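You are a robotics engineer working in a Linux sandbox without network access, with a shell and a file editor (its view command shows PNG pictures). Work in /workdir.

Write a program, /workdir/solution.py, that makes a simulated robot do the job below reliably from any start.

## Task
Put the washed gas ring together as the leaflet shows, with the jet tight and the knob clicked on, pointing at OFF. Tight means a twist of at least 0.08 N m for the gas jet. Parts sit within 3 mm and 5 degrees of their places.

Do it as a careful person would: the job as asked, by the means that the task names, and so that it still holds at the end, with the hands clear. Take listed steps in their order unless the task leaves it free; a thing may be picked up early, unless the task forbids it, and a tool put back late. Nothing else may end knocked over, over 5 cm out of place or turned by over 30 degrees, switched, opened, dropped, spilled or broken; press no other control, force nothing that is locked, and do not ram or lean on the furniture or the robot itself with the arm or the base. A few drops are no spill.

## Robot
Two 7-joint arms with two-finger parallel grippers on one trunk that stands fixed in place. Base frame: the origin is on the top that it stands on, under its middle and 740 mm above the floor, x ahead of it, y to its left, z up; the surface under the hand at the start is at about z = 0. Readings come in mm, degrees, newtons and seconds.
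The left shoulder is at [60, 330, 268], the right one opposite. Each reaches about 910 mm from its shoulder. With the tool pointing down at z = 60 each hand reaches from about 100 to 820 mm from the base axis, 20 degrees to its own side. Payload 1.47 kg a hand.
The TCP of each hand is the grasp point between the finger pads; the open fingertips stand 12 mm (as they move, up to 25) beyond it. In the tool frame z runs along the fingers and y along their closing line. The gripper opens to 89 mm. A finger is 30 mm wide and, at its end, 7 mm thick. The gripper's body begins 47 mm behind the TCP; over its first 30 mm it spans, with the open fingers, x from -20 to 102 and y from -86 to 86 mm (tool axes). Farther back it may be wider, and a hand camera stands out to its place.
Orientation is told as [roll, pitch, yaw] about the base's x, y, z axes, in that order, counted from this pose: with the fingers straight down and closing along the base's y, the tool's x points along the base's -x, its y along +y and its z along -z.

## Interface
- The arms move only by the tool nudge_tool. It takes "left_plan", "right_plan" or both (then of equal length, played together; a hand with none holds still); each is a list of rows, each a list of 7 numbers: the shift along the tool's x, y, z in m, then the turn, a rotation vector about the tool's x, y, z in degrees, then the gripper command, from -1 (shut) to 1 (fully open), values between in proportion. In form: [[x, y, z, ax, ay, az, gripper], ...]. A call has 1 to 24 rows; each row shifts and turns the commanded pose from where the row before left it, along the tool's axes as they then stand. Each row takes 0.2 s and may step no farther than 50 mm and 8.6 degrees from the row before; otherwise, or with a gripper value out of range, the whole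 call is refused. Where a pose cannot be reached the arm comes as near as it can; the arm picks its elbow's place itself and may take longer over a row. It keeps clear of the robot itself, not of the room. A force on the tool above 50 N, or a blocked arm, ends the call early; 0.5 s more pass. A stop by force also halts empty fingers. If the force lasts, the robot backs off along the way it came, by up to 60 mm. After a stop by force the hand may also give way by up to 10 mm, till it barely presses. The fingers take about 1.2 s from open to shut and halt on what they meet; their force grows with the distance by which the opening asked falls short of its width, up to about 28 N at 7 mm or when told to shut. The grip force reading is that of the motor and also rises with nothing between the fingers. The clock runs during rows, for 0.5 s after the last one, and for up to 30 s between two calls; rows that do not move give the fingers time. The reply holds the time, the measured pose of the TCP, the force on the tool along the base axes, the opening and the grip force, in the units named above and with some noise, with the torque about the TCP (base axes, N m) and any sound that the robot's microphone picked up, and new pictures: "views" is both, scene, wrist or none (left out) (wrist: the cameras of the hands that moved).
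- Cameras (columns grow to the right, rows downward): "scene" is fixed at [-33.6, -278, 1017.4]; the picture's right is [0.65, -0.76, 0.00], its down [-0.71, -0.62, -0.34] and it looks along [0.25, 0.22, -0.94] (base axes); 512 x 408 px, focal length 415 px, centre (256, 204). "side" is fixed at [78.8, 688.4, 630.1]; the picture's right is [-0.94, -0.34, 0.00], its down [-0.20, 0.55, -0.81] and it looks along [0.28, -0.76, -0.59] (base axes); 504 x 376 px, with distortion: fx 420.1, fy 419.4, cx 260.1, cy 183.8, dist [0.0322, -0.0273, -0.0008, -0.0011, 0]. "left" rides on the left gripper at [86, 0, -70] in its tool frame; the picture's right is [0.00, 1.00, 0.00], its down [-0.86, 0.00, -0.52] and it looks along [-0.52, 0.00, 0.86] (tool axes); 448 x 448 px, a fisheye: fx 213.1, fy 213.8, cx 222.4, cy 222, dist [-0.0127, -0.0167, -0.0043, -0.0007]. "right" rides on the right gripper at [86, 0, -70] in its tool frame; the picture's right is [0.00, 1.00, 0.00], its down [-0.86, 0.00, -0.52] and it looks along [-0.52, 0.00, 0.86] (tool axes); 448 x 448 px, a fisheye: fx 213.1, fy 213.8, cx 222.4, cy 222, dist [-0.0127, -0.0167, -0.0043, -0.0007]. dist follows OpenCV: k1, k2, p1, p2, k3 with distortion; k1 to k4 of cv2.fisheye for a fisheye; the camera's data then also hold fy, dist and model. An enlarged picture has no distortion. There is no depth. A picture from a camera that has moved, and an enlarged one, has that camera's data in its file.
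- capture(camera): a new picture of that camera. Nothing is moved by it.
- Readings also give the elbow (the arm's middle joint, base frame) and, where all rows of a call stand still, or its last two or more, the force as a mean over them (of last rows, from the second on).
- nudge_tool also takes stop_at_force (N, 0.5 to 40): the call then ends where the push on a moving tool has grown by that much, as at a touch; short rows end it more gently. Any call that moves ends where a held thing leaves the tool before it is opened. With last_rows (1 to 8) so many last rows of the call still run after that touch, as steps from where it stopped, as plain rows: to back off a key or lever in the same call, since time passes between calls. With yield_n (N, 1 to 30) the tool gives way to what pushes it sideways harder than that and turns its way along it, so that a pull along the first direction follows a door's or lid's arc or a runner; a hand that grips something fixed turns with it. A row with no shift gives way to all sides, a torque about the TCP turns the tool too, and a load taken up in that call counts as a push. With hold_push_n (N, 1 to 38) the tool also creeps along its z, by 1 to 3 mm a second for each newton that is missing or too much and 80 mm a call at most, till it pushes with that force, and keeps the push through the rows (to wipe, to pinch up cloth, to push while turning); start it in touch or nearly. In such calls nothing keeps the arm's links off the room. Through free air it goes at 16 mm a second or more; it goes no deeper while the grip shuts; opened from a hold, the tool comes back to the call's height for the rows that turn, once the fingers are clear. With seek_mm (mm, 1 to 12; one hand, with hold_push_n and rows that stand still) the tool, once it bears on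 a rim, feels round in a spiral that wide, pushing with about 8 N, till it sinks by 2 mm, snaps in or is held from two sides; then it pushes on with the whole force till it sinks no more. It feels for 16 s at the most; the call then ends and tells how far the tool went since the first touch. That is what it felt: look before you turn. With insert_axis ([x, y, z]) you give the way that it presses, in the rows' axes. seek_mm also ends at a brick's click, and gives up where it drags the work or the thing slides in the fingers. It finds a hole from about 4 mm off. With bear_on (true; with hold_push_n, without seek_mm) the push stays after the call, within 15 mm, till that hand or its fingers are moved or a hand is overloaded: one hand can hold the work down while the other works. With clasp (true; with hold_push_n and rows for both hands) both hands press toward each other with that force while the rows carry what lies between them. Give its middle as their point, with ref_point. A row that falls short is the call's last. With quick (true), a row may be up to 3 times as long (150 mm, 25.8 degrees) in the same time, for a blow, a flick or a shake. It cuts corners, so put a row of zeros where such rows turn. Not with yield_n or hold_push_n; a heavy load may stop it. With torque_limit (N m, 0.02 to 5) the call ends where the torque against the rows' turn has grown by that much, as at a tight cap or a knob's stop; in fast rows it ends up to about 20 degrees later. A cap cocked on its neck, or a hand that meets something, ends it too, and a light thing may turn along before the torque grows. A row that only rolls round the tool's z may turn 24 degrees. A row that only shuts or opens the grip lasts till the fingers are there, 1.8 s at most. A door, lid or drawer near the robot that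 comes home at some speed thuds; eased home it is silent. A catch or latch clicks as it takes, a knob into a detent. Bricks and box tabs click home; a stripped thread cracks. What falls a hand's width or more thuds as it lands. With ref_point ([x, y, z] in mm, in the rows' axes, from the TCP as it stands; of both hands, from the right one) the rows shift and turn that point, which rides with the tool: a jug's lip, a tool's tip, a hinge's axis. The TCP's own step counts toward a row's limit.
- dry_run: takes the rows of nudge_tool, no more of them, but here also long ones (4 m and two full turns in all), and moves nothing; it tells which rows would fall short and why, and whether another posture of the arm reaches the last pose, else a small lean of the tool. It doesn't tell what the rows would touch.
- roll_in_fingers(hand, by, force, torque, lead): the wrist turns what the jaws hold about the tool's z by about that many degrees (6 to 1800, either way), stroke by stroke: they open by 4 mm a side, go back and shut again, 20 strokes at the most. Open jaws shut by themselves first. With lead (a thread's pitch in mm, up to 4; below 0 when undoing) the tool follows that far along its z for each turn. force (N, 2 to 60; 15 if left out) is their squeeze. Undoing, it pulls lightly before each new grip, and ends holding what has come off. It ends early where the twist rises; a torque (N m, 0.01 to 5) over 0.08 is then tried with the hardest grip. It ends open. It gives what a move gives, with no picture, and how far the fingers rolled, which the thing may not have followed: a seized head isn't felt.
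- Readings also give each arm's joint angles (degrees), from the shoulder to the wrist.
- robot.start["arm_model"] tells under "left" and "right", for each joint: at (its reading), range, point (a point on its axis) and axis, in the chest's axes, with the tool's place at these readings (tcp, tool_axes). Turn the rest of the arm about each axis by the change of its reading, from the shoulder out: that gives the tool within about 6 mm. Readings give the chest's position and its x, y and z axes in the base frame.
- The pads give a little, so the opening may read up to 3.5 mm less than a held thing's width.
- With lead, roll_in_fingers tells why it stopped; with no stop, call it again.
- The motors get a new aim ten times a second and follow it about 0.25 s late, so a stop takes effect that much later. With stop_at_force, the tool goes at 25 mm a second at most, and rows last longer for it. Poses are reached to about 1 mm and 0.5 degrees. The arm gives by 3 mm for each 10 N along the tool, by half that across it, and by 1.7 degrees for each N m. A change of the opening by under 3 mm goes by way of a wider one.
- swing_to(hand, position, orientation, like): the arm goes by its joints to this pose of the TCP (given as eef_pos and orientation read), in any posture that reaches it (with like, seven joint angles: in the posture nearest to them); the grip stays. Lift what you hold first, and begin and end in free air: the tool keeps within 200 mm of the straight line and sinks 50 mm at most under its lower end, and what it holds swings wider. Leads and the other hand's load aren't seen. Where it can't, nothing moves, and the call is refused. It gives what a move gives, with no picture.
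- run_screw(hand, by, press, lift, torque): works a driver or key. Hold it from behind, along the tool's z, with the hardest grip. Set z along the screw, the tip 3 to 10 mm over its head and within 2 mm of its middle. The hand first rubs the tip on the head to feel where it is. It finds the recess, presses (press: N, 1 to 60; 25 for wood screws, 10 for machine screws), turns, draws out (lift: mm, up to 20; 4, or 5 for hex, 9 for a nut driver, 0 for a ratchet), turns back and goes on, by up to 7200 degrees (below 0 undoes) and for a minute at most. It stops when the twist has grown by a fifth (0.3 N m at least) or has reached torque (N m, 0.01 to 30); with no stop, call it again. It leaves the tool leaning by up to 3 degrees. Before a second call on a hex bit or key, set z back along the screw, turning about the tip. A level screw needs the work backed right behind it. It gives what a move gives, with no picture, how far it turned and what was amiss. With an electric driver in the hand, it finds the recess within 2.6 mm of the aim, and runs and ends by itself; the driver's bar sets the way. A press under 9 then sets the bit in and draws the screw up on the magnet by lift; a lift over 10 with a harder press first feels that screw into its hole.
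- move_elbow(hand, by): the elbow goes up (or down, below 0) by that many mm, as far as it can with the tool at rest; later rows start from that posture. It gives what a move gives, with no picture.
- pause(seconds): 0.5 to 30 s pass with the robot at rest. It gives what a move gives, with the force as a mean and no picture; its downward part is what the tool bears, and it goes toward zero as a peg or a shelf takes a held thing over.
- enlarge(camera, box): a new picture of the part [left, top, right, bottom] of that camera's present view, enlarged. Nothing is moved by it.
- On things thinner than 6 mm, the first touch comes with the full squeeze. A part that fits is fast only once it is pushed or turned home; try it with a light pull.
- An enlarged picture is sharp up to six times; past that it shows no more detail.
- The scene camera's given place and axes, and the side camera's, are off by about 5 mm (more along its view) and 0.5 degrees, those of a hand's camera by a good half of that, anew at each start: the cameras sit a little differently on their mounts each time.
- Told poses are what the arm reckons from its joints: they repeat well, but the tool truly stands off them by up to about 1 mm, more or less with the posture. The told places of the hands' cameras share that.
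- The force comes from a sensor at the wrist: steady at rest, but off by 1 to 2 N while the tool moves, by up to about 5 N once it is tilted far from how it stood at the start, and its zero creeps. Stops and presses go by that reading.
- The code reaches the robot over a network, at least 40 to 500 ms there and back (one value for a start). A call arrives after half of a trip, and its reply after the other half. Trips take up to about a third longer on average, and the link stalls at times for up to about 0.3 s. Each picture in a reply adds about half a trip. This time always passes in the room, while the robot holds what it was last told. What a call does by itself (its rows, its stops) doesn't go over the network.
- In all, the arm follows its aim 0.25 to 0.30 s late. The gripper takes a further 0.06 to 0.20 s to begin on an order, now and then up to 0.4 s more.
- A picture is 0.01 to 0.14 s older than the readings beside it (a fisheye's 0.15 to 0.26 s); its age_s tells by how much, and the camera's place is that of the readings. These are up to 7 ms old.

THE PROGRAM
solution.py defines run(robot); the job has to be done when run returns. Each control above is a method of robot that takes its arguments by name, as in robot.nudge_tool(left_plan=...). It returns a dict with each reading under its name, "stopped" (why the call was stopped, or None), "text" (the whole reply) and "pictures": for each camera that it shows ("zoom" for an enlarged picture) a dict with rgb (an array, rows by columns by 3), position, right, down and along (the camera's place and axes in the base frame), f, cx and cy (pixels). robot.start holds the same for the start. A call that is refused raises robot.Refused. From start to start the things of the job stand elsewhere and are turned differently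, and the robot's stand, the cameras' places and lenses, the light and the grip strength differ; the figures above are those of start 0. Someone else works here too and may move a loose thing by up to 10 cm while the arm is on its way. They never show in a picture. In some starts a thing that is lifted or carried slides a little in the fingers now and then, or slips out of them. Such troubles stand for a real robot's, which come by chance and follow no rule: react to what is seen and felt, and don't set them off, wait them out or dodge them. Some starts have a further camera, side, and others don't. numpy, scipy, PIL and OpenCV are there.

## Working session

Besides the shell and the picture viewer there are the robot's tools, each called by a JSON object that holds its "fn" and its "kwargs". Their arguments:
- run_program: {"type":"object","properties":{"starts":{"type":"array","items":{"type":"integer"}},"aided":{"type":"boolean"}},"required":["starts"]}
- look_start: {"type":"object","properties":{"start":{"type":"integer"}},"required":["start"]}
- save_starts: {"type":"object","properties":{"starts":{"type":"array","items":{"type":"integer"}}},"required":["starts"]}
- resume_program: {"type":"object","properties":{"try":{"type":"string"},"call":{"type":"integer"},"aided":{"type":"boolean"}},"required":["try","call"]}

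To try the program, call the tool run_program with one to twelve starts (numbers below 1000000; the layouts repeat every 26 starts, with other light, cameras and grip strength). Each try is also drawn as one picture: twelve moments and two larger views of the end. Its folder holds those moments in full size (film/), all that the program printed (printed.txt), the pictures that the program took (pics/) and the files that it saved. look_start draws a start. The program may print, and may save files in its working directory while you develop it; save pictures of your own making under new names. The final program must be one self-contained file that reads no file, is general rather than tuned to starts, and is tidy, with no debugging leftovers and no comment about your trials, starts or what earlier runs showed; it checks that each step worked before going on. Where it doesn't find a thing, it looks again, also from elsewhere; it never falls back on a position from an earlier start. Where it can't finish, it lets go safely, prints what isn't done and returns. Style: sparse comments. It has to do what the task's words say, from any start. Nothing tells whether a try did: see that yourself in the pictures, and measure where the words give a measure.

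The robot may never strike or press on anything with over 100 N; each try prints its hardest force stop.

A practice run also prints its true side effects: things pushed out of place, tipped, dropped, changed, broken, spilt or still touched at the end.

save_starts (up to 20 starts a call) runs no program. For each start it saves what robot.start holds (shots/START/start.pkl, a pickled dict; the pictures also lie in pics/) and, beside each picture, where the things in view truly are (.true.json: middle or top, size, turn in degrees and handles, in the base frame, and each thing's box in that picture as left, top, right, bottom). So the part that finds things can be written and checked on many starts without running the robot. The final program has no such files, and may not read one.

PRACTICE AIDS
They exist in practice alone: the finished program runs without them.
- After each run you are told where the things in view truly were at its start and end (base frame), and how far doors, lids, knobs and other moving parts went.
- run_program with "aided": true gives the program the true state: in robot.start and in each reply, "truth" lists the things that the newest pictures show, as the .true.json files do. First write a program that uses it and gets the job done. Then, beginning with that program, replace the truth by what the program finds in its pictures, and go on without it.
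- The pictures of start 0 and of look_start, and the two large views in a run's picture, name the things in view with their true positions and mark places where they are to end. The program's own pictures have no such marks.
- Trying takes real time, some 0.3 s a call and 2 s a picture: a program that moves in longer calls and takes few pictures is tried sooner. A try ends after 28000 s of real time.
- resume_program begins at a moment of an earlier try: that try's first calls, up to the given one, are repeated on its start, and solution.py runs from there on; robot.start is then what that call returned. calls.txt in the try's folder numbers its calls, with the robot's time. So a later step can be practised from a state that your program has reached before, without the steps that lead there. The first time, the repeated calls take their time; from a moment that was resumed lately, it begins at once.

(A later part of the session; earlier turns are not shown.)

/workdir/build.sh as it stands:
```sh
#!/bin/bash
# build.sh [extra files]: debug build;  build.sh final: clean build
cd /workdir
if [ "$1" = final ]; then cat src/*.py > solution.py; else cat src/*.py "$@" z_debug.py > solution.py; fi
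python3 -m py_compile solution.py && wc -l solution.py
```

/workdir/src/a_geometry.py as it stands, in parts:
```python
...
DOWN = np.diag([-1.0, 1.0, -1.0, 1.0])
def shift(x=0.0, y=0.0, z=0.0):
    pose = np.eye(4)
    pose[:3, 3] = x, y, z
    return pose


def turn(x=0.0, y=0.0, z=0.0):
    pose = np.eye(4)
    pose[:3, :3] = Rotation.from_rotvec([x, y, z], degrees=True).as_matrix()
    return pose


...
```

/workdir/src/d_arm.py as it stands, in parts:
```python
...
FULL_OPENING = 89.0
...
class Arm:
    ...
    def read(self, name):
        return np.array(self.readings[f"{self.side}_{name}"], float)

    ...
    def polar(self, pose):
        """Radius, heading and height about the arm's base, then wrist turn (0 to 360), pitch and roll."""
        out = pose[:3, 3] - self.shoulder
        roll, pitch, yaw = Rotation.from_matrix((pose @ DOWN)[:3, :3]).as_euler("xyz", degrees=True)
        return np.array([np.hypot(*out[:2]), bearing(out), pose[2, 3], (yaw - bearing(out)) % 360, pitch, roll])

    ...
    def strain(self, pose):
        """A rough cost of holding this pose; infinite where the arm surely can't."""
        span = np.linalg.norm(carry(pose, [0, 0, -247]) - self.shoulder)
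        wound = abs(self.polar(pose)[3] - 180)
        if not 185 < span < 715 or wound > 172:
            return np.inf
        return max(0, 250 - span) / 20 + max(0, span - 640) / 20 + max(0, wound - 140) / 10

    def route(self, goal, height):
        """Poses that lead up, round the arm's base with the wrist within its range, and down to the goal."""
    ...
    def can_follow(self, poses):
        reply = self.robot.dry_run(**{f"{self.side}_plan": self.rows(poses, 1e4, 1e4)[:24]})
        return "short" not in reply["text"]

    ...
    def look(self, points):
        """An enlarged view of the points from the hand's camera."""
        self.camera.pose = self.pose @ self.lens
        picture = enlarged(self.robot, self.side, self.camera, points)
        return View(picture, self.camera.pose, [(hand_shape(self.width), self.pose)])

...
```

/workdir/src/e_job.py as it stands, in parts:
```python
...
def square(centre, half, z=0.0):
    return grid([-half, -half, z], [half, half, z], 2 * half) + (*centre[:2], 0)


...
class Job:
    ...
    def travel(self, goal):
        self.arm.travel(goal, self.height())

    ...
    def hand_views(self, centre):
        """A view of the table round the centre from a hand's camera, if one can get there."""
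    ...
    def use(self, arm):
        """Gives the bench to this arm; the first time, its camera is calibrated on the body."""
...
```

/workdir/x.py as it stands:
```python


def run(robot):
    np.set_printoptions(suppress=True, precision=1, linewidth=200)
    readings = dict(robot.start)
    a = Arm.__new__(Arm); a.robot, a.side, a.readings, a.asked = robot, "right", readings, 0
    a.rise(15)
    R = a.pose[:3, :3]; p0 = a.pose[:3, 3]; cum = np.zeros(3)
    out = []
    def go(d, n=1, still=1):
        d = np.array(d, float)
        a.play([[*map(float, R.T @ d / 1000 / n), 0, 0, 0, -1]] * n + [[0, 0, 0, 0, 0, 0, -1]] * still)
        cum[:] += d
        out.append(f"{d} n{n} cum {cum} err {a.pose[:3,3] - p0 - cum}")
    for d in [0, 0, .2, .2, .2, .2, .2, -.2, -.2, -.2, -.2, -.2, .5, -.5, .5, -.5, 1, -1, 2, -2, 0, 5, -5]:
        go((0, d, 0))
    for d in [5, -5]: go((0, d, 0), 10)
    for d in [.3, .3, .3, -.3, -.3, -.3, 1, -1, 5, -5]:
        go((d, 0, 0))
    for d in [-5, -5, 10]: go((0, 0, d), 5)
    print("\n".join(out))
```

```bash
cd /workdir; cat src/e_job.py
```

```text
# ---------------------------------------------------------------- the job

Grip = namedtuple("Grip", "x y tip width gap roll turns")
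Step = namedtuple("Step", "part seat depth")
ROUND = range(0, 360, 15)
GRIPS = {
    DISH: Grip(0, 63.1, 7, 6, 7, -16, ROUND),
    JET: Grip(0, 0, 3, 17.6, 8, 0, ROUND),
    TUBE: Grip(0, 0, 10, 28, 8, 0, ROUND),
    HEAD: Grip(0, 0, 15, 40, 3.5, 0, ROUND),
    RING: Grip(0, 43.9, 7, 16, 6, 0, ROUND),
    COVER: Grip(0, 42.7, 4.5, 22.6, 5, 0, ROUND),
    CROWN: Grip(0, 0, 10, 50, 6, 0, ROUND),
    CAP: Grip(0, 0, 6, 54, 6, 0, ROUND),
    SUPPORT: Grip(8, 0, 52, 10, 8, 0, (0,)),
    KNOB: Grip(0, 0, 13.5, 11.6, 8, 0, (0,)),
}
LOW_GRIPS = {KNOB: Grip(0, 0, 2, 36, 8, 0, ROUND), CROWN: GRIPS[CROWN]._replace(tip=2), TUBE: GRIPS[TUBE]._replace(tip=5)}
LEANS = (0, 15, -15, 30, -30, 45, -45)
LEAFLET = [
    Step(DISH, shift(z=58), 6),
    Step(JET, shift(z=64), 10),
    Step(TUBE, shift(z=64), 19),
    Step(HEAD, shift(z=74), 20),
    Step(RING, shift(z=87), 11),
    Step(COVER, shift(z=94), 6),
    Step(CROWN, shift(z=98), 10),
    Step(CAP, shift(z=107), 10),
    *[Step(SUPPORT, socket, 18) for socket in SOCKETS],
    Step(KNOB, SPINDLE @ shift(z=2), 12),
]
SURE = 0.42
LEAFLET_STAND = grid([120, -245, 0], [320, 265, 0], 15) @ np.array([[1, 0, 1.37], [0, 1, 0], [0, 0, 0]]) - (0, 0, 165)
COLUMN = np.concatenate([Shape("column").circle(1, z).points for z in range(10, 340, 20)])


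def grasps(grip, leans=(0,)):
    """Poses of the tool on a part, in the part's frame."""
    for yaw in grip.turns:
        for flip in (0, 180) if grip.y or len(grip.turns) == 1 else (0,):
            for lean in leans:
                corner = 15.5 * np.sin(np.radians(lean))
                tip = turn(z=yaw) @ shift(grip.x, grip.y, grip.tip) @ turn(x=grip.roll) @ turn(z=flip)
                yield tip @ shift(-corner, 0, abs(corner)) @ turn(y=lean) @ shift(z=tip_depth(grip.width)) @ DOWN


def square(centre, half, z=0.0):
    return grid([-half, -half, z], [half, half, z], 2 * half) + (*centre[:2], 0)


class Thing:
    """A part and where it is; it moves with its parent, which is another thing or an arm."""

    def __init__(self, part, local=None, parent=None):
        self.part, self.local, self.parent = part, local, parent

    @property
    def pose(self):
        if self.parent is None:
            return self.local
        return None if self.parent.pose is None else self.parent.pose @ self.local

    def put(self, pose, parent=None):
        self.local, self.parent = pose if parent is None else inverse(parent.pose) @ pose, parent

    @property
    def points(self):
        return carry(self.pose, self.part.points)


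class Job:
    def __init__(self, robot):
        readings = dict(robot.start)
        self.robot = robot
        self.arms = [Arm(robot, side, readings) for side in ("right", "left")]
        self.filled = list(SLOTS)
        self.body, self.holder = Thing(BODY), Thing(make_holder(self.filled))
        self.loose = {step.part: Thing(step.part) for step in LEAFLET if step.part is not SUPPORT}
        self.things = [self.body, self.holder, *self.loose.values()]

    # -------- the room

    def others(self, thing):
        return [other for other in self.things if other is not thing and other.pose is not None]

    def obstacles(self, thing):
        clouds = [other.points for other in self.others(thing)]
        clouds += [COLUMN * (65, 65, 1) + (*arm.shoulder[:2], 0) for arm in self.arms]
        return np.concatenate([*clouds, COLUMN * (30, 30, 1), carry(self.body.pose, LEAFLET_STAND)])

    def height(self):
        """The TCP's height at which the hand and its load pass over everything."""
        top, hang = 85, 35
        for thing in self.others(None):
            if thing.parent is self.arm:
                hang = max(hang, self.arm.pose[2, 3] - thing.points[:, 2].min())
            else:
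                top = max(top, thing.points[:, 2].max())
        return top + hang + 15

    def travel(self, goal):
        self.arm.travel(goal, self.height())

    def choose(self, arm, options, opening, thing):
        """The cheapest of the (cost, tool, floor, answer) options that leaves the hand room and is in reach."""
        hand, points, rated = hand_shape(opening, True), self.obstacles(thing), []
        for cost, tool, floor, answer in options:
            cost += arm.strain(tool) + abs(arm.polar(tool)[3] - arm.wound) / 200
            if np.isfinite(cost) and lowest(hand, tool) > floor:
                room = min(clearance(hand, shift(z=z) @ tool, points) for z in (0, 30, 60))
                if room > 0.2:
                    rated.append((cost + 8 / room, tool, answer))
        for _, tool, answer in sorted(rated, key=lambda item: item[0])[:10]:
            if arm.can_follow([*arm.route(shift(z=40) @ tool, self.height()), tool]):
                return answer
        return None

    # -------- looking

    def view(self, thing, margin):
        points = thing.points
        view = self.arm.look(np.concatenate([points + offset for offset in square((0, 0), margin)]))
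        return self.screened(view, thing)

    def screened(self, view, thing):
        view.hiding += [(other.part, other.pose) for other in self.others(thing) if apart(other.pose, thing.pose) < 220]
        return view

    def scene_views(self):
        for arm in self.arms:
            arm.park()
        whole = View(self.robot.capture(camera="scene")["pictures"]["scene"])
        if self.body.pose is None:
            return [(whole, (400, 0), 500)]
        centres = grid([-250, -265], [40, 265], 300) + self.body.pose[:2, 3]
        return [(View(enlarged(self.robot, "scene", whole, square(c, 190))), c, 230) for c in centres]

    def hand_views(self, centre):
        """A view of the table round the centre from a hand's camera, if one can get there."""
        for arm in self.arms:
            aims = [shift(*centre[:2], 250) @ turn(z=yaw) @ shift(-60) @ DOWN for yaw in range(0, 360, 30)]
            aims = [aim for aim in aims if np.hypot(*aim[:2, 3]) > 200 and aim[0, 3] < 520]
            for aim in sorted(aims, key=lambda aim: arm.strain(aim) + abs(arm.polar(aim)[3] - arm.wound) / 200)[:2]:
                if np.isfinite(arm.strain(aim)):
                    self.use(arm)
                    if arm.can_follow(arm.route(aim, 250)):
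                        arm.asked = FULL_OPENING
                        arm.travel(aim, 250)
                        return [(arm.look(square(centre, 150)), centre, 200)]
        return []

    def recognise(self, thing, views):
        """Takes the best sighting that isn't on top of another thing as the thing's place."""
        fits = [found for view, centre, radius in views for found in spot(view, thing.part, centre, radius)]
        for found in sorted(fits, key=lambda found: -found.score):
            if found.score > SURE:
                thing.put(level(found.pose, 0))
                return True
        return False

    def search(self, things, near=None):
        """Looks for the things, from the scene camera and then from place to place, till all are found."""
        middle = (400, -100) if self.body.pose is None else self.body.pose[:2, 3]
        places = grid([-300, -330], [60, 330], 220) + middle
        places = sorted(places, key=lambda p: np.linalg.norm(p - (self.arm.shoulder[:2] if near is None else near)))
        for place in [*([] if near is None else [near]), None, *places]:
            views = self.scene_views() if place is None else self.hand_views(place)
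            things = [thing for thing in things if not self.recognise(thing, views)]
            if not things:
                return
        raise Trouble("cannot find the " + " or the ".join(thing.part.name for thing in things))

    def use(self, arm):
        """Gives the bench to this arm; the first time, its camera is calibrated on the body."""
        for other in self.arms:
            if other is not arm:
                other.park()
        self.arm = arm
        if not arm.calibrated and self.body.pose is not None:
            self.calibrate()

    def calibrate(self):
        arm, views = self.arm, []
        arm.asked = FULL_OPENING
        for k, wrist in enumerate((50, 115, 180, 245, 310)[::1 if arm.wound < 180 else -1]):
            place = arm.polar(self.body.pose @ shift(-20, 45 * (-1) ** k, max(170, self.height())))
            arm.travel(arm.unpolar([min(place[0], 620), *place[1:3], wrist, 0, 0]), place[2])
            views.append(self.screened(arm.look(carry(self.body.pose, square((-20, 0), 100, 58))), self.body))
        rough = [pose for _, pose in find(views[0], BODY, self.body.pose[:2, 3], 80, most=2)]
        starts = [pose @ shift(z=z) @ turn(z=a) for pose in rough for z in range(-12, 13, 4) for a in (-2, -1, 0, 1, 2)]
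        fits = [fit(views[:1], BODY, pose, (4, 4, 3, 0.5, 0.5, 1), 8) for pose in starts]
        first = max(fits, key=lambda found: found.score, default=Fit(self.body.pose, 0, 0, []))
        fits = [fit([view], BODY, level(first.pose), (5, 5, 2, 0.5, 0.5, 1), 14) for view in views]
        fits = [found for found in fits if found.score > max(0.45, 0.8 * first.score)]
        if len(fits) < 3:
            raise Trouble("cannot make out the gas ring's body")
        correction, pose = calibrate(fits, level(first.pose, 0))
        arm.lens, arm.calibrated = arm.lens @ correction, True
        self.body.put(pose)

    def sight(self, thing):
        """Refines the place of a thing that stands under the hand, and tells whether it is there."""
        found = fit([self.view(thing, 8)], thing.part, thing.pose, (2, 2, 0.1, 0.1, 0.1, 2), 5)
        if found.score > 0.35:
            thing.put(level(found.pose, thing.pose[2, 3]), thing.parent)
        return found.score > 0.35

    def inspect_load(self, thing):
        """Measures how the thing sits in the fingers."""
        if self.arm.width < self.arm.grip_in_use.width - 4.5:
            raise Trouble(f"the {thing.part.name} is not in the fingers")
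        found = fit([self.view(thing, 8)], thing.part, thing.pose, (2, 2, 1, 2, 2, 2), 4)
        if found.score < 0.3:
            raise Trouble(f"the {thing.part.name} has shifted in the fingers")
        thing.put(found.pose, self.arm)

    # -------- handling

    def grasp_options(self, thing, grasps):
        return [(tilt(grasp @ DOWN) / 10, thing.pose @ grasp, thing.pose[2, 3] + 0.5, grasp) for grasp in grasps]

    def take(self, thing, grip, grasps):
        """Picks the thing up; False if this arm has no way to."""
        arm, opening = self.arm, grip.width + 2 * grip.gap
        for _ in range(4):
            grasp = self.choose(arm, self.grasp_options(thing, grasps), opening, thing)
            if grasp is None:
                return False
            arm.asked, arm.grip_in_use = opening, grip
            self.travel(shift(z=55) @ thing.pose @ grasp)
            was = thing.pose
            seen = thing.parent is None and self.recognise(thing, [(self.view(thing, 25), was[:2, 3], 30)])
            if not (seen or self.sight(thing)):
                self.search([thing.parent or thing], was[:2, 3])
                self.use(arm)
            elif apart(was, thing.pose) < 20:
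                break
        else:
            raise Trouble(f"the {thing.part.name} is not where it was seen")
        clear = thing.part.points[:, 2].max() - grip.tip + 6
        arm.follow([shift(z=55) @ thing.pose @ grasp, shift(z=clear) @ thing.pose @ grasp])
        if not self.sight(thing):
            raise Trouble(f"the {thing.part.name} has been moved")
        arm.follow([shift(z=clear) @ thing.pose @ grasp])
        if arm.feel(thing.pose @ grasp, 8, 2.5):
            raise Trouble(f"the fingers met something over the {thing.part.name}")
        arm.grip(0)
        if not -4.5 < arm.width - grip.width < 2.5:
            raise Trouble(f"the fingers missed the {thing.part.name}")
        thing.put(thing.pose, arm)
        arm.follow([shift(z=clear + 15) @ arm.aim], 10)
        self.inspect_load(thing)
        return True

    def release(self, thing, grip, parent):
        self.arm.grip(grip.width + min(2 * grip.gap, 7))
        thing.put(thing.pose, parent)
        self.arm.follow([shift(z=40) @ self.arm.aim], 15)

    def seat(self, thing, step):
        arm, grip = self.arm, GRIPS[thing.part]
        seats = [step.seat @ turn(z=yaw) for yaw in grip.turns]
        options = [(0, self.body.pose @ seat @ inverse(thing.local), 0, seat) for seat in seats]
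        seat = self.choose(arm, options, grip.width + 6, thing)
        if seat is None:
            raise Trouble(f"the arm cannot bring the {thing.part.name} to its place")

        def goal(above):
            return shift(z=above) @ self.body.pose @ seat @ inverse(thing.local)

        self.travel(goal(step.depth + 22))
        self.inspect_load(thing)
        arm.follow([goal(step.depth + 22), goal(step.depth + 6)], 10)
        self.sight(self.body)
        self.inspect_load(thing)
        arm.follow([goal(step.depth + 4)])
        arm.feel(goal(-8), 8, 1.0)
        if thing.part not in (JET, KNOB) and thing.pose[2, 3] > step.seat[2, 3] + 1.5:
            arm.push(12, seek_mm=3)
        if thing.part is JET:
            self.screw(thing)
        if thing.part is KNOB:
            self.press(thing)
        self.release(thing, grip, self.body)
        found = fit([self.view(thing, 8)], thing.part, thing.pose, (2, 2, 2, 2, 2, 3), 4)
        thing.put(found.pose, self.body)

    def screw(self, thing):
        for _ in range(3):
            reply = self.robot.roll_in_fingers(hand=self.arm.side, by=1800, force=15, torque=0.15, lead=1.0)
            self.arm.note(reply)
            if reply["stopped"]:
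                break

    def press(self, thing):
        self.arm.push(25)

    def set_down(self, thing):
        """Stands the held thing on a bare spot where the main hand can take it upright."""
        arm, main, points = self.arm, self.arms[0], self.obstacles(thing)[:, :2]
        size, options = np.linalg.norm(thing.part.points[:, :2], axis=1).max(), []
        for place in carry(self.body.pose, grid([-270, -280, 0], [40, 280, 0], 20)):
            pose = shift(*place[:2])
            room = np.linalg.norm(points - place[:2], axis=1).min() - size
            radius, heading = main.polar(pose)[:2]
            on_body = np.all(np.abs(carry(inverse(self.body.pose), place)[:2] - (-22, 0)) < (120, 102))
            if room > 20 and not on_body and 270 < radius < 600 and np.hypot(*place[:2]) > 220:
                options.append((apart(pose, thing.pose) / 300 + 60 / min(room, 70), pose @ turn(z=heading)))
        spots = [(cost, pose @ turn(z=side * yaw)) for cost, pose in sorted(options, key=lambda item: item[0])[:12:3]
                 for side in (1, -1) for yaw in range(45, 136, 15)]
        options = [(cost, pose @ inverse(thing.local), 0, pose) for cost, pose in spots]
        pose = self.choose(arm, options, arm.grip_in_use.width + 7, thing)
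        if pose is None:
            raise Trouble(f"no room to put the {thing.part.name} down")
        self.travel(shift(z=40) @ pose @ inverse(thing.local))
        self.inspect_load(thing)
        arm.feel(shift(z=6) @ pose @ inverse(thing.local), 6) or arm.feel(shift(z=-4) @ pose @ inverse(thing.local), 6, 1.0)
        self.release(thing, arm.grip_in_use, None)
        thing.put(level(thing.pose, 0))

    def bring_out(self, thing):
        """Moves a thing that the main hand can't take upright, with a leaning grip or with the other hand."""
        grip = LOW_GRIPS.get(thing.part, GRIPS[thing.part])
        for arm in self.arms:
            self.use(arm)
            self.search([thing], thing.pose[:2, 3])
            self.use(arm)
            if self.take(thing, grip, list(grasps(grip, LEANS))):
                return self.set_down(thing)
        raise RuntimeError(f"cannot reach the {thing.part.name}")

    def next_support(self):
        if len(self.filled) == len(SLOTS):
            self.search([self.holder], self.holder.pose[:2, 3])
        self.filled.sort(key=lambda slot: self.arms[0].polar(self.holder.pose @ slot)[0])
        self.things.append(Thing(SUPPORT, self.filled.pop(), self.holder))
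        self.holder.part = make_holder(self.filled)
        return self.things[-1]

    def fit_part(self, step):
        thing = self.next_support() if step.part is SUPPORT else self.loose[step.part]
        grip = GRIPS[step.part]
        options = list(grasps(grip))
        if len(grip.turns) == 1:
            options = [grasp for grasp in options if np.isfinite(self.arm.strain(self.body.pose @ step.seat @ grasp))][:1]
        for attempt in range(5):
            was = thing.pose
            try:
                self.use(self.arms[0])
                if self.take(thing, grip, options):
                    return self.seat(thing, step)
                self.bring_out(thing)
            except Trouble:
                if thing.parent is self.arm:
                    if self.arm.width > grip.width - 4.5:
                        raise
                    thing.put(None)
                self.arm.grip(grip.width + 2 * grip.gap)
                self.arm.rise(40)
                self.search([thing], was[:2, 3])

    def work(self):
        self.search([self.body])
        self.arms.sort(key=lambda arm: np.linalg.norm(arm.shoulder[:2] - self.body.pose[:2, 3]))
        self.search([self.holder, *self.loose.values()])
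        self.use(self.arms[0])
        for step in LEAFLET:
            self.fit_part(step)
        self.finish()

    def finish(self):
        self.arm.park()


def run(robot):
    Job(robot).work()
```

```bash
cd /workdir; cat z_debug.py; cat lg.py; cat dev.py; cat layouts.py; cat mont.py; ls runs; nproc
```

```text
# ================= DEBUG (not part of the final program)
import time as _time, traceback as _tb, pickle as _pickle
np.set_printoptions(suppress=True, precision=2, linewidth=200)
_LOG = []
_N = [0]
_J = [None]


def _log(*a):
    t = _J[0].arms[0].readings.get("t", 0) if _J[0] else 0
    with open("log.txt", "a") as f:
        print(f"[{_N[0]:3d} {t:6.1f}]", *a, file=f)


class _Robot:
    def __init__(self, robot):
        self._r, self.start, self.Refused = robot, robot.start, robot.Refused

    def __getattr__(self, name):
        def call(**k):
            r = getattr(self._r, name)(**k)
            _N[0] += 1
            opts = {a: b for a, b in k.items() if "plan" not in a}
            side = "left" if "left_plan" in k or k.get("hand") == "left" else "right"
            if name == "dry_run":
                if "short" in r["text"]:
                    _log("   dry_run", side, r["text"][:230].replace("\n", " "))
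            elif name not in ("enlarge", "capture"):
                extra = [l for l in r["text"].split("\n") if not re.match(r"(left_|right_|chest|t:|left joints|right joints)", l)]
                _log("  ", name, side[0], len(k.get(side + "_plan", [])), opts or "", np.array(r[side + "_eef_pos"]), np.array(r[side + "_orientation"]), "F", np.array(r[side + "_contact_force"]),
                     "T", np.array(r[side + "_wrist_torque"]), "w", r[side + "_grip_width"], "|", " ".join(extra)[:400])
            return r
        return call


def _overlay(view, shape, pose, name):
    im = cv2.resize((255 * (view.rgb / 255) ** 0.7).astype(np.uint8), None, fx=1.5, fy=1.5, interpolation=cv2.INTER_CUBIC)
    P = carry(pose, shape.points)
    for u in view.project(P[view.sees(P, [(shape, pose)])]):
        cv2.circle(im, tuple(np.round(((u + .5) * 1.5 - .5) * 8).astype(int)), 7, (0, 255, 0), -1, cv2.LINE_AA, 3)
    cv2.imwrite(name, im[:, :, ::-1], [cv2.IMWRITE_JPEG_QUALITY, 88])


_fit0 = fit


def fit(views, shape, pose, freedom, reach=3.0):
    import sys
    f = _fit0(views, shape, pose, freedom, reach)
    who = sys._getframe(1).f_code.co_name
    if who not in ("spot", "<listcomp>", "<genexpr>", "calibrate"):
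        j = _J[0]
        rel = untwist(inverse(j.body.pose) @ f.pose) if j.body.pose is not None else ""
        _log(f" FIT {who} {shape.name} score {f.score:.2f} n {f.count} change(tool)", (lambda d: np.r_[j.arm.pose[:3, :3].T @ (f.pose[:3, 3] - pose[:3, 3]), j.arm.pose[:3, :3].T @ pose[:3, :3] @ d[3:]])(untwist(inverse(pose) @ f.pose)), "in body", rel)
        tag = f"f{_N[0]:03d}_{who}_{shape.name.split()[-1]}"
        _overlay(views[0], shape, f.pose, tag + ".jpg")
        v = views[0]
        _pickle.dump(dict(rgb=v.rgb.astype(np.float16), pose=v.pose, focal=v.focal, centre=v.centre, tool=j.arm.pose, width=j.arm.width, start=pose, end=f.pose, name=shape.name, body=j.body.pose,
                          hiding=[(s.name, p) for s, p in v.hiding]), open(tag + ".pkl", "wb"))
    return f


def _wrap(cls, name):
    old = getattr(cls, name)

    def new(self, *a, **k):
        def show(x):
            if isinstance(x, Thing):
                return x.part.name + ("" if x.pose is None else str(untwist(x.pose)))
            if isinstance(x, Step):
                return x.part.name
            if isinstance(x, Arm):
                return x.side
            if isinstance(x, np.ndarray) and x.shape == (4, 4):
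                return str(untwist(x))
            if isinstance(x, list) and x and isinstance(x[0], Thing):
                return str([t.part.name for t in x])
            if isinstance(x, (bool, type(None), float, int)) or isinstance(x, np.ndarray) and x.size < 4:
                return str(x)
            return "."
        _log(">", name, *map(show, a))
        try:
            r = old(self, *a, **k)
        except Trouble as e:
            _log("! TROUBLE in", name, e)
            raise
        _log("<", name, *[show(x) for x in a if isinstance(x, Thing)], "=", show(r))
        return r
    setattr(cls, name, new)


for _n in "search calibrate take seat release screw press fit_part choose recognise hand_views relay shove recover set_down bring_out".split():
    if hasattr(Job, _n):
        _wrap(Job, _n)
_spot0 = spot


def spot(view, part, centre, radius, *a, **k):
    fits = _spot0(view, part, centre, radius, *a, **k)
    good = [f for f in fits if f.score > 0.28]
    if good:
        _log("   spot", part.name, [(round(float(f.score), 2), untwist(f.pose)[[0, 1, 2, 5]].round().tolist()) for f in good])
    return fits


_note0 = Arm.note


def _note(self, reply, slack=None):
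    before = self.aim
    r = _note0(self, reply, slack)
    _log("      aim: step", untwist(self.aim)[:3] - untwist(before)[:3], "miss", self.pose[:3, 3] - self.aim[:3, 3], untwist(self.pose @ inverse(self.aim))[3:])
    return r


Arm.note = _note
_init0 = Job.__init__


def _init(self, robot):
    _init0(self, robot)
    _J[0] = self


Job.__init__ = _init
_run0 = run


def run(robot):
    try:
        _run0(_Robot(robot))
    except Exception:
        _log(_tb.format_exc()[-300:] if "Trouble" in _tb.format_exc()[-200:] else _tb.format_exc())
        print(_tb.format_exc()[-200:])


def _save(job, index):
    parents = {id(t): ("t", i) for i, t in enumerate(job.things)}
    parents.update({id(a): ("a", i) for i, a in enumerate(job.arms)})
    arms = [{k: (v.__dict__ if k == "camera" else v) for k, v in a.__dict__.items() if k not in ("robot", "readings", "held")
             and not isinstance(v, tuple)} for a in job.arms]
    things = [(t.part.name, t.local, parents.get(id(t.parent))) for t in job.things]
    _pickle.dump(dict(arms=arms, things=things, filled=job.filled, index=index, arm=job.arms.index(job.arm), n=_N[0],
                      extra={k: v for k, v in job.__dict__.items() if isinstance(v, (np.ndarray, float, int, type(None)))}), open(f"state{index:02d}_{_N[0]}.pkl", "wb"))


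def _load(robot, path):
    d = _pickle.load(open(path, "rb"))
    job, readings = Job.__new__(Job), dict(robot.start)
    job.robot, job.arms, job.filled = robot, [], d["filled"]
    job.__dict__.update(d["extra"])
    for state in d["arms"]:
        a = Arm.__new__(Arm); a.__dict__.update(state); a.robot, a.readings = robot, readings
        a.camera = View.__new__(View); a.camera.__dict__.update(state["camera"]); job.arms.append(a)
    job.arm = job.arms[d["arm"]]
    parts = {p.name: p for p in (BODY, make_holder(job.filled), *[s.part for s in LEAFLET])}
    job.things = [Thing(parts[n], local) for n, local, _ in d["things"]]
    for t, (_, _, p) in zip(job.things, d["things"]):
        t.parent = p and (job.things if p[0] == "t" else job.arms)[p[1]]
    job.body, job.holder = job.things[:2]
    job.loose = {t.part: t for t in job.things[2:] if t.part is not SUPPORT}
    _J[0], _N[0] = job, d["n"]
    return job, d["index"]


_fit_part0 = Job.fit_part


def _fit_part(self, step):
    _save(self, [s is step for s in LEAFLET].index(True))
    return _fit_part0(self, step)


Job.fit_part = _fit_part
if "RESUME" in globals():
    def _run0(robot):
        job, index = _load(robot, RESUME)
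        if "EXPERIMENT" in globals():
            return EXPERIMENT(job)
        for step in LEAFLET[index:]:
            job.fit_part(step)
        job.finish()
import sys,re
# lg.py run [from to] [-v]: compact log
a=[x for x in sys.argv[1:] if x[0]!='-']; v='-v' in sys.argv
import glob
f=glob.glob(f'/workdir/runs/{a[0]}*/log.txt')[0]
lo,hi=(int(a[1]),int(a[2])) if len(a)>2 else (0,10**6)
n=0
for l in open(f):
    m=re.match(r'\[\s*(\d+)',l)
    if m: n=int(m.group(1))
    if not lo<=n<=hi: continue
    if re.search(r'[<>] (recognise|choose|release)|< (fit_part|seat|take)|> (seat)',l): continue
    if 'aim:' in l and '-a' not in sys.argv: continue
    if not v and ('spot ' in l or ('nudge_tool' in l and l.rstrip().endswith('|') and 'force' not in l and 'hold' not in l)): continue
    l=re.sub(r' +',' ',l.rstrip()).replace('[ ','[').replace('the force on the tool changed by as much as was asked; the commanded pose now lies on the','FORCE').replace('nudge_tool','nt').replace('change(tool)','d')
    print(l[:260])
import glob,pickle
def load(names=None):
    src=''.join(open(f).read() for f in sorted(glob.glob('/workdir/src/*.py')) if names is None or f.split('/')[-1][0] in names)
    g={'__name__':'sol'}; exec(compile(src,'sol','exec'),g); return g
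L=lambda n,r='004': pickle.load(open(f'/workdir/runs/{r}_start0/{n}.pkl','rb'))
def overlay(G,view,shape,pose,up=2,text=''):
    import cv2,numpy as np
    im=cv2.resize((255*(view.rgb/255)**0.7).astype(np.uint8),None,fx=up,fy=up,interpolation=cv2.INTER_CUBIC)
    P=G['carry'](pose,shape.points); seen=view.sees(P,[(shape,pose)])
    for u in view.project(P[seen]): cv2.circle(im,tuple(np.round(((u+.5)*up-.5)*8).astype(int)),8,(0,255,0),-1,cv2.LINE_AA,3)
    cv2.putText(im,text,(5,20),0,0.6,(255,255,0),2)
    return im
def sheet(ims,out='m.png',cols=3):
    import cv2,numpy as np
    h=max(i.shape[0] for i in ims); w=max(i.shape[1] for i in ims)
    S=np.zeros((h*((len(ims)+cols-1)//cols),w*cols,3),np.uint8)
    for k,i in enumerate(ims): S[k//cols*h:k//cols*h+i.shape[0],k%cols*w:k%cols*w+i.shape[1]]=i
    cv2.imwrite('/workdir/'+out,S[:,:,::-1])
def gn(res,x,iters=3,c=0.6,nrob=None):
    import numpy as np
    for _ in range(iters):
        r=res(x); J=np.array([(res(x+1e-3*e)-r)/1e-3 for e in np.eye(len(x))]).T
        dx=np.zeros(len(x))
        for k in range(6):
            e=r+J@dx; w=1/(1+(e/c)**2) if k else np.ones(len(e))
            if nrob: w[nrob:]=1
            dx=-np.linalg.solve(J.T@(J*w[:,None]),J.T@(w*r))
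        x=x+dx
    return x,np.median(np.abs(res(x)[:nrob]))
import json,numpy as np
def truth(s):
    T={}
    for c in ['scene','left','right','side']:
        try: d=json.load(open(f'/workdir/shots/{s}/pics/000_{c}.true.json'))
        except: continue
        for t in d['things']: T[(t['name'],tuple(t['centre']))]=t
    T=list(T.values())
    return T
BODY={1:(402,-175),6:(402,-375),10:(402,-375),13:(402,-375),20:(402,-175),25:(402,-375)}
def body(s):
    for t in truth(s):
        if t['name']=='gas ring body': return t['centre'][:2]
    return BODY[s]
if __name__=='__main__':
  for s in range(26):
    o=[]
    for t in truth(s):
        if t['name'] not in ('spill dish','mixing tube','burner head','flame ring','ring cover','inner crown','flame cap','pot support','gas jet','gas knob'): continue
        p=np.array(t['centre'][:2])
        if t['name']=='pot support': a=np.radians(t['yaw']); p=p+20*np.array([np.cos(a),np.sin(a)])
        r=np.linalg.norm(p-[60,-330]); l=np.linalg.norm(p-[60,330]); c=np.linalg.norm(p)
        okr=215<r<700; okl=215<l<600
        if not(okr or okl) or c<130 or (body(s)[1]<-300 and not okr): o.append(f"{t['name'].split()[1]}{[int(x) for x in p]} r{r:.0f} l{l:.0f} c{c:.0f}")
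    print(s,body(s),'; '.join(o))
import sys,os
from PIL import Image, ImageDraw
def mont(fs,out,cols=3,rot=0,sz=448):
    rows=(len(fs)+cols-1)//cols
    im=Image.new('RGB',(sz*cols,sz*rows))
    for i,f in enumerate(fs):
        a=Image.open(f).convert('RGB').rotate(rot); k=sz/max(a.size); a=a.resize((int(a.size[0]*k),int(a.size[1]*k)),Image.LANCZOS)
        ImageDraw.Draw(a).text((3,3),'/'.join(f.split('/')[-3:])[-45:],fill=(0,255,0))
        im.paste(a,((i%cols)*sz,(i//cols)*sz))
    im.save(out)
if __name__=='__main__':
    mont(sys.argv[5:],sys.argv[1],int(sys.argv[2]),int(sys.argv[3]),int(sys.argv[4]))
003_start0
004_start0
005_start6
006_start0
007_start12
008_start0
009_start0
010_start0
010_start12
010_start19
010_start25
010_start3
010_start6
011_start16
012_start16
013_start16
014_start16
015_start42
016_start42
017_start42
018_start42
2
```

View /workdir/start0/pics/000_scene.png

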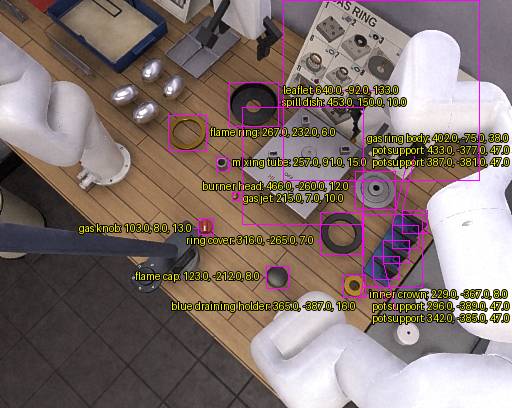

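```bash
cd /workdir; python3 layouts.py; python3 lg.py 018 150 175 | tail -30; ls runs/018_start42 | tr '\n' ' ' | head -c 1500
```

```text
0 [402.0, -75.0] crown[229, -367] r173 l717 c433; knob[103, 8] r341 l325 c103
1 (402, -175) tube[148, -438] r139 l773 c462; crown[207, -316] r148 l663 c378
2 [402.0, -75.0] cover[254, -276] r201 l636 c375; cap[83, -66] r265 l397 c106
3 [402.0, -75.0] crown[178, -310] r120 l651 c357; support[252, -408] r208 l764 c480
4 [402.0, -75.0] support[247, -396] r199 l751 c468
5 [402.0, -25.0] support[179, -357] r123 l698 c401; support[225, -358] r168 l709 c424; support[271, -358] r214 l721 c450
6 (402, -375) crown[187, -443] r170 l783 c481; jet[164, -330] r104 l668 c369; knob[158, -259] r121 l597 c303
7 [402.0, -75.0] crown[169, -351] r111 l690 c390
8 [402.0, -175.0] crown[169, -352] r111 l691 c390
9 [402.0, -175.0] tube[108, -435] r115 l767 c448; cover[235, -362] r178 l714 c432
10 (402, -375) tube[109, -464] r143 l796 c477; crown[219, -380] r167 l728 c439; jet[158, -320] r99 l657 c357; knob[202, -212] r185 l560 c293
11 [402.0, -175.0] tube[248, -351] r189 l706 c430; cover[99, -462] r138 l793 c472
12 [352.0, -25.0] support[168, -336] r109 l676 c377; support[214, -343] r155 l691 c405; support[259, -350] r201 l709 c437; knob[28, 120] r451 l212 c123
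13 (402, -375) crown[166, -406] r130 l744 c439; jet[188, -329] r128 l671 c379; knob[229, -253] r186 l607 c341
14 [352.0, -25.0] crown[97, -22] r310 l354 c99; support[202, -356] r145 l702 c410; support[248, -354] r190 l710 c433; jet[53, 93] r423 l237 c107
15 [402.0, -175.0] knob[82, -84] r247 l415 c117
16 [402.0, -175.0] 
17 [402.0, -25.0] support[247, -362] r191 l718 c439; knob[110, 42] r375 l292 c118
18 [352.0, -25.0] support[245, -338] r186 l694 c419; jet[118, -47] r289 l381 c127
19 [402.0, -25.0] tube[92, -40] r292 l371 c100; support[200, -336] r141 l681 c392; support[246, -344] r187 l700 c424; knob[100, 21] r353 l312 c102
20 (402, -175) cover[268, -362] r210 l723 c450; crown[148, -399] r112 l734 c426
21 [352.0, -25.0] tube[85, 5] r336 l326 c85; support[212, -347] r153 l695 c408; support[258, -344] r199 l704 c431; knob[84, 98] r429 l233 c129
22 [352.0, -25.0] crown[81, -63] r268 l394 c103; support[205, -348] r147 l694 c405; support[251, -350] r193 l708 c432
23 [402.0, -25.0] support[237, -361] r180 l714 c433
24 [402.0, -125.0] tube[207, -452] r191 l796 c497; cover[268, -312] r209 l675 c411; knob[107, 41] r374 l293 c115
25 (402, -375) crown[163, -379] r114 l716 c413; jet[142, -266] r104 l602 c302; knob[225, -232] r192 l586 c323
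[150 315.1] FIT inspect_load ring cover score 0.67 n 325 d [-0.45 -0.3 -0.5 -0.06 -0.2 0. ] in body [-108.23 -193.47 29.93 -0.23 -0.11 -0.02]
[153 319.9] FIT inspect_load ring cover score 0.67 n 325 d [0.03 -0.02 0.07 0.16 0.14 0. ] in body [-0.22 0.29 121.53 0.18 0.23 89.58]
[155 321.6] FIT sight gas ring body score 0.63 n 353 d [-0.06 -0.6 -0.1 0.09 0.11 0.13] in body [-0.1 -0.6 0.1 -0.06 0.13 -0.13]
[156 321.6] FIT inspect_load ring cover score 0.66 n 325 d [0. -0.03 0.05 0.05 -0.14 -0. ] in body [-0.06 0.91 105.7 0.08 0.11 90.21]
[158 323.1] nt r 19 {'stop_at_force': 8} [423.3 -133.8 123.2] [0.2 0.1 -15.2] F [0.2 0.3 -0.6] T [0. -0.05 0.01] w 22.4 | stopped in row 16 (right hand): FORCE row's line, as far along as the tool got
[161 329.3] FIT seat ring cover score 0.63 n 362 d [0.14 -0.02 -0.24 -0.03 0. 0. ] in body [0.1 0.53 94.91 -0.15 0.06 89.81]
[161 329.3] > fit_part inner crown
[161 329.3] > take inner crown[51.96 -167.06 0. 0. 0. 0. ] . .
[161 329.3] > bring_out inner crown[51.96 -167.06 0. 0. 0. 0. ]
[161 329.3] > search ['inner crown'] [51.96 -167.06]
[161 329.3] > hand_views [51.96 -167.06]
[163 329.3] nt r 20 [9.6 -185.7 250.3] [0.3 -0.6 60.4] F [0.4 0. 0.1] T [0. 0.06 -0.01] w 88.4 | stops so far: 1 stopped in row 19 (right hand): the arm was blocked (arm near the robot's body); the commanded pose is now the measured one
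[163 334.8] ! TROUBLE in hand_views the right arm did not arrive (stopped in row 19 (right hand): the arm was blocked (arm near the robot's body); the commanded pose is now the measured one)
[163 334.8] ! TROUBLE in search the right arm did not arrive (stopped in row 19 (right hand): the arm was blocked (arm near the robot's body); the commanded pose is now the measured one)
[163 334.8] ! TROUBLE in bring_out the right arm did not arrive (stopped in row 19 (right hand): the arm was blocked (arm near the robot's body); the commanded pose is now the measured one)
[164 334.8] nt r 1 [9.8 -185.5 250.2] [0.3 -0.6 60.3] F [0.5 -0.2 0.2] T [0.04 0.06 -0.01] w 61.6 | stops so far: 1
[165 336.2] nt r 1 [9.9 -185.6 290.7] [0.4 -0.6 60.4] F [0.4 0. 0.1] T [0.01 0.06 0. ] w 61.6 | stops so far: 1
[165 337.1] > search ['inner crown'] [51.96 -167.06]
[165 337.1] > hand_views [51.96 -167.06]
[167 337.1] nt r 8 [9. -181.2 250.6] [0.3 -0.5 59.8] F [0.7 0.2 -0.5] T [-0.03 0.11 0. ] w 88.4 | stops so far: 2 stopped in row 7 (right hand): the arm was blocked (arm near the robot's body); the commanded pose is now the measured one
[167 340.2] ! TROUBLE in hand_views the right arm did not arrive (stopped in row 7 (right hand): the arm was blocked (arm near the robot's body); the commanded pose is now the measured one)
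[167 340.2] ! TROUBLE in search the right arm did not arrive (stopped in row 7 (right hand): the arm was blocked (arm near the robot's body); the commanded pose is now the measured one)
[167 340.2] ! TROUBLE in fit_part the right arm did not arrive (stopped in row 7 (right hand): the arm was blocked (arm near the robot's body); the commanded pose is now the measured one)
[167 340.2] ile "solution.py", line 625, in follow
 raise Trouble(f"the {self.side} arm did not arrive ({stopped or 'out of reach'})")
<run_path>.Trouble: the right arm did not arrive (stopped in row 7 (right hand): the arm was blocked (arm near the robot's body); the commanded pose is now the measured one)

calls.txt f026_sight_dish.jpg f026_sight_dish.pkl f033_sight_dish.jpg f033_sight_dish.pkl f035_sight_dish.jpg f035_sight_dish.pkl f040_inspect_load_dish.jpg f040_inspect_load_dish.pkl f043_inspect_load_dish.jpg f043_inspect_load_dish.pkl f045_sight_body.jpg f045_sight_body.pkl f046_inspect_load_dish.jpg f046_inspect_load_dish.pkl f051_seat_dish.jpg f051_seat_dish.pkl f056_sight_jet.jpg f056_sight_jet.pkl f061_inspect_load_jet.jpg f061_inspect_load_jet.pkl f064_inspect_load_jet.jpg f064_inspect_load_jet.pkl f066_sight_body.jpg f066_sight_body.pkl f067_inspect_load_jet.jpg f067_inspect_load_jet.pkl f074_seat_jet.jpg f074_seat_jet.pkl f079_sight_tube.jpg f079_sight_tube.pkl f084_inspect_load_tube.jpg f084_inspect_load_tube.pkl f087_inspect_load_tube.jpg f087_inspect_load_tube.pkl f089_sight_body.jpg f089_sight_body.pkl f090_inspect_load_tube.jpg f090_inspect_load_tube.pkl f096_seat_tube.jpg f096_seat_tube.pkl f101_sight_head.jpg f101_sight_head.pkl f106_inspect_load_head.jpg f106_inspect_load_head.pkl f109_inspect_load_head.jpg f109_inspect_load_head.pkl f111_sight_body.jpg f111_sight_body.pkl f112_inspect_load_head.jpg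 f112_inspect_load_head.pkl f118_seat_head.jpg f118_seat_head.pkl f123_sight_ring.jpg f123_sight_ring.pkl f128_inspect_load_ring.jpg f128_inspect_load_ring.pkl f132_inspect_load_ring.jpg f132_inspect_load_ring.pkl f134_sight_body.jpg f134_sight_body.pkl f135_inspect_load_ring.jpg f135_inspect_load_ring.pkl f140_seat_ring.jpg f140_seat_ring.pkl f145_sight_cover.jpg
```

```bash
cd /workdir; python3 - <<'E'
s=open('src/e_job.py').read()
old=s[s.index("    def hand_views"):s.index("    def recognise")]
new='''    def hand_views(self, centre):
        """A view of the table round the centre from a hand's camera, if one can get there."""
        for arm in self.arms:
            aims = [(back / 60, shift(*centre[:2], 250) @ turn(z=yaw) @ shift(-back) @ DOWN)
                    for yaw in range(0, 360, 30) for back in (40, 100, 160)]
            aims = [(cost + arm.strain(aim) + abs(arm.polar(aim)[3] - arm.wound) / 200, aim) for cost, aim in aims
                    if min(np.hypot(*aim[:2, 3]), arm.polar(aim)[0]) > 235 and 80 < aim[0, 3] < 480]
            for cost, aim in sorted(aims, key=lambda item: item[0])[:3]:
                if np.isfinite(cost):
                    self.use(arm)
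                    if arm.can_follow(arm.route(aim, 250)):
                        arm.asked = FULL_OPENING
                        arm.travel(aim, 250)
                        return [(arm.look(square(centre, 150)), centre, 200)]
        return []

'''
s=s.replace(old,new)
open('src/e_job.py','w').write(s)
E
echo 'RESUME="/workdir/runs/018_start42/state06_161.pkl"' > x.py; ./build.sh x.py
```

```text
1223 solution.py
```

{"fn": "resume_program", "kwargs": {"try": "runs/018_start42", "call": 161}}

```text
start 42: the program ran to its end; ended at 710 s after 253 calls; force stops 0; side effects: none; picture: runs/019_start42/film.png
truly, at the start (base frame, mm): spill dish middle [444.0, 38.0, 10.0], turned -93.0 degrees; mixing tube middle [156.0, -160.0, 15.0], turned 25.0 degrees; burner head middle [446.0, -359.0, 12.0], turned -86.0 degrees; flame ring middle [283.0, 7.0, 6.0], turned 8.0 degrees; ring cover middle [306.0, -368.0, 7.0], turned -86.0 degrees; inner crown middle [62.0, -177.0, 8.0], turned 58.0 degrees; flame cap middle [152.0, -250.0, 8.0], turned 170.0 degrees; pot support middle [295.0, -479.0, 47.0], turned -93.0 degrees; pot support middle [341.0, -481.0, 47.0], turned -93.0 degrees; pot support middle [387.0, -483.0, 47.0], turned -93.0 degrees; pot support middle [433.0, -485.0, 47.0], turned -93.0 degrees; gas jet middle [94.0, -96.0, 10.0], turned -126.0 degrees; gas knob middle [175.0, 41.0, 13.0], turned -164.0 degrees; blue draining holder middle [364.0, -486.0, 16.0], turned -93.0 degrees; gas ring body middle [402.0, -175.0, 38.0], turned -90.0 degrees; leaflet middle [634.0, -175.0, 133.0], turned -90.0 degrees
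truly, at the end (base frame, mm): spill dish middle [412.0, -174.0, 68.0], turned -109.0 degrees; mixing tube middle [412.0, -175.0, 79.0], turned -48.0 degrees; burner head middle [412.0, -175.0, 86.0], turned -102.0 degrees; flame ring middle [412.0, -175.0, 93.0], turned 159.0 degrees; ring cover middle [412.0, -175.0, 101.0], turned 4.0 degrees; inner crown middle [412.0, -175.0, 100.0], turned 101.0 degrees; flame cap middle [413.0, -175.0, 110.0], turned 139.0 degrees; pot support middle [364.0, -223.0, 92.0], turned -135.0 degrees; pot support middle [364.0, -127.0, 92.0], turned 135.0 degrees; pot support middle [460.0, -223.0, 92.0], turned -45.0 degrees; pot support middle [460.0, -127.0, 92.0], turned 45.0 degrees; gas jet middle [412.0, -175.0, 74.0], turned -171.0 degrees; gas knob middle [300.0, -175.0, 73.0], turned -90.0 degrees; salt grinding ring middle [113.0, -717.0, 8.0], turned -90.0 degrees; mill spindle middle [188.0, -797.0, 88.0], turned -90.0 degrees; top nut middle [130.0, -637.0, 9.0], turned -90.0 degrees
on.py", line 1124, in new
    r = old(self, *a, **k)
  File "solution.py", line 992, in bring_out
    raise RuntimeError(f"cannot reach the {thing.part.name}")
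RuntimeError: cannot reach the gas knob
```

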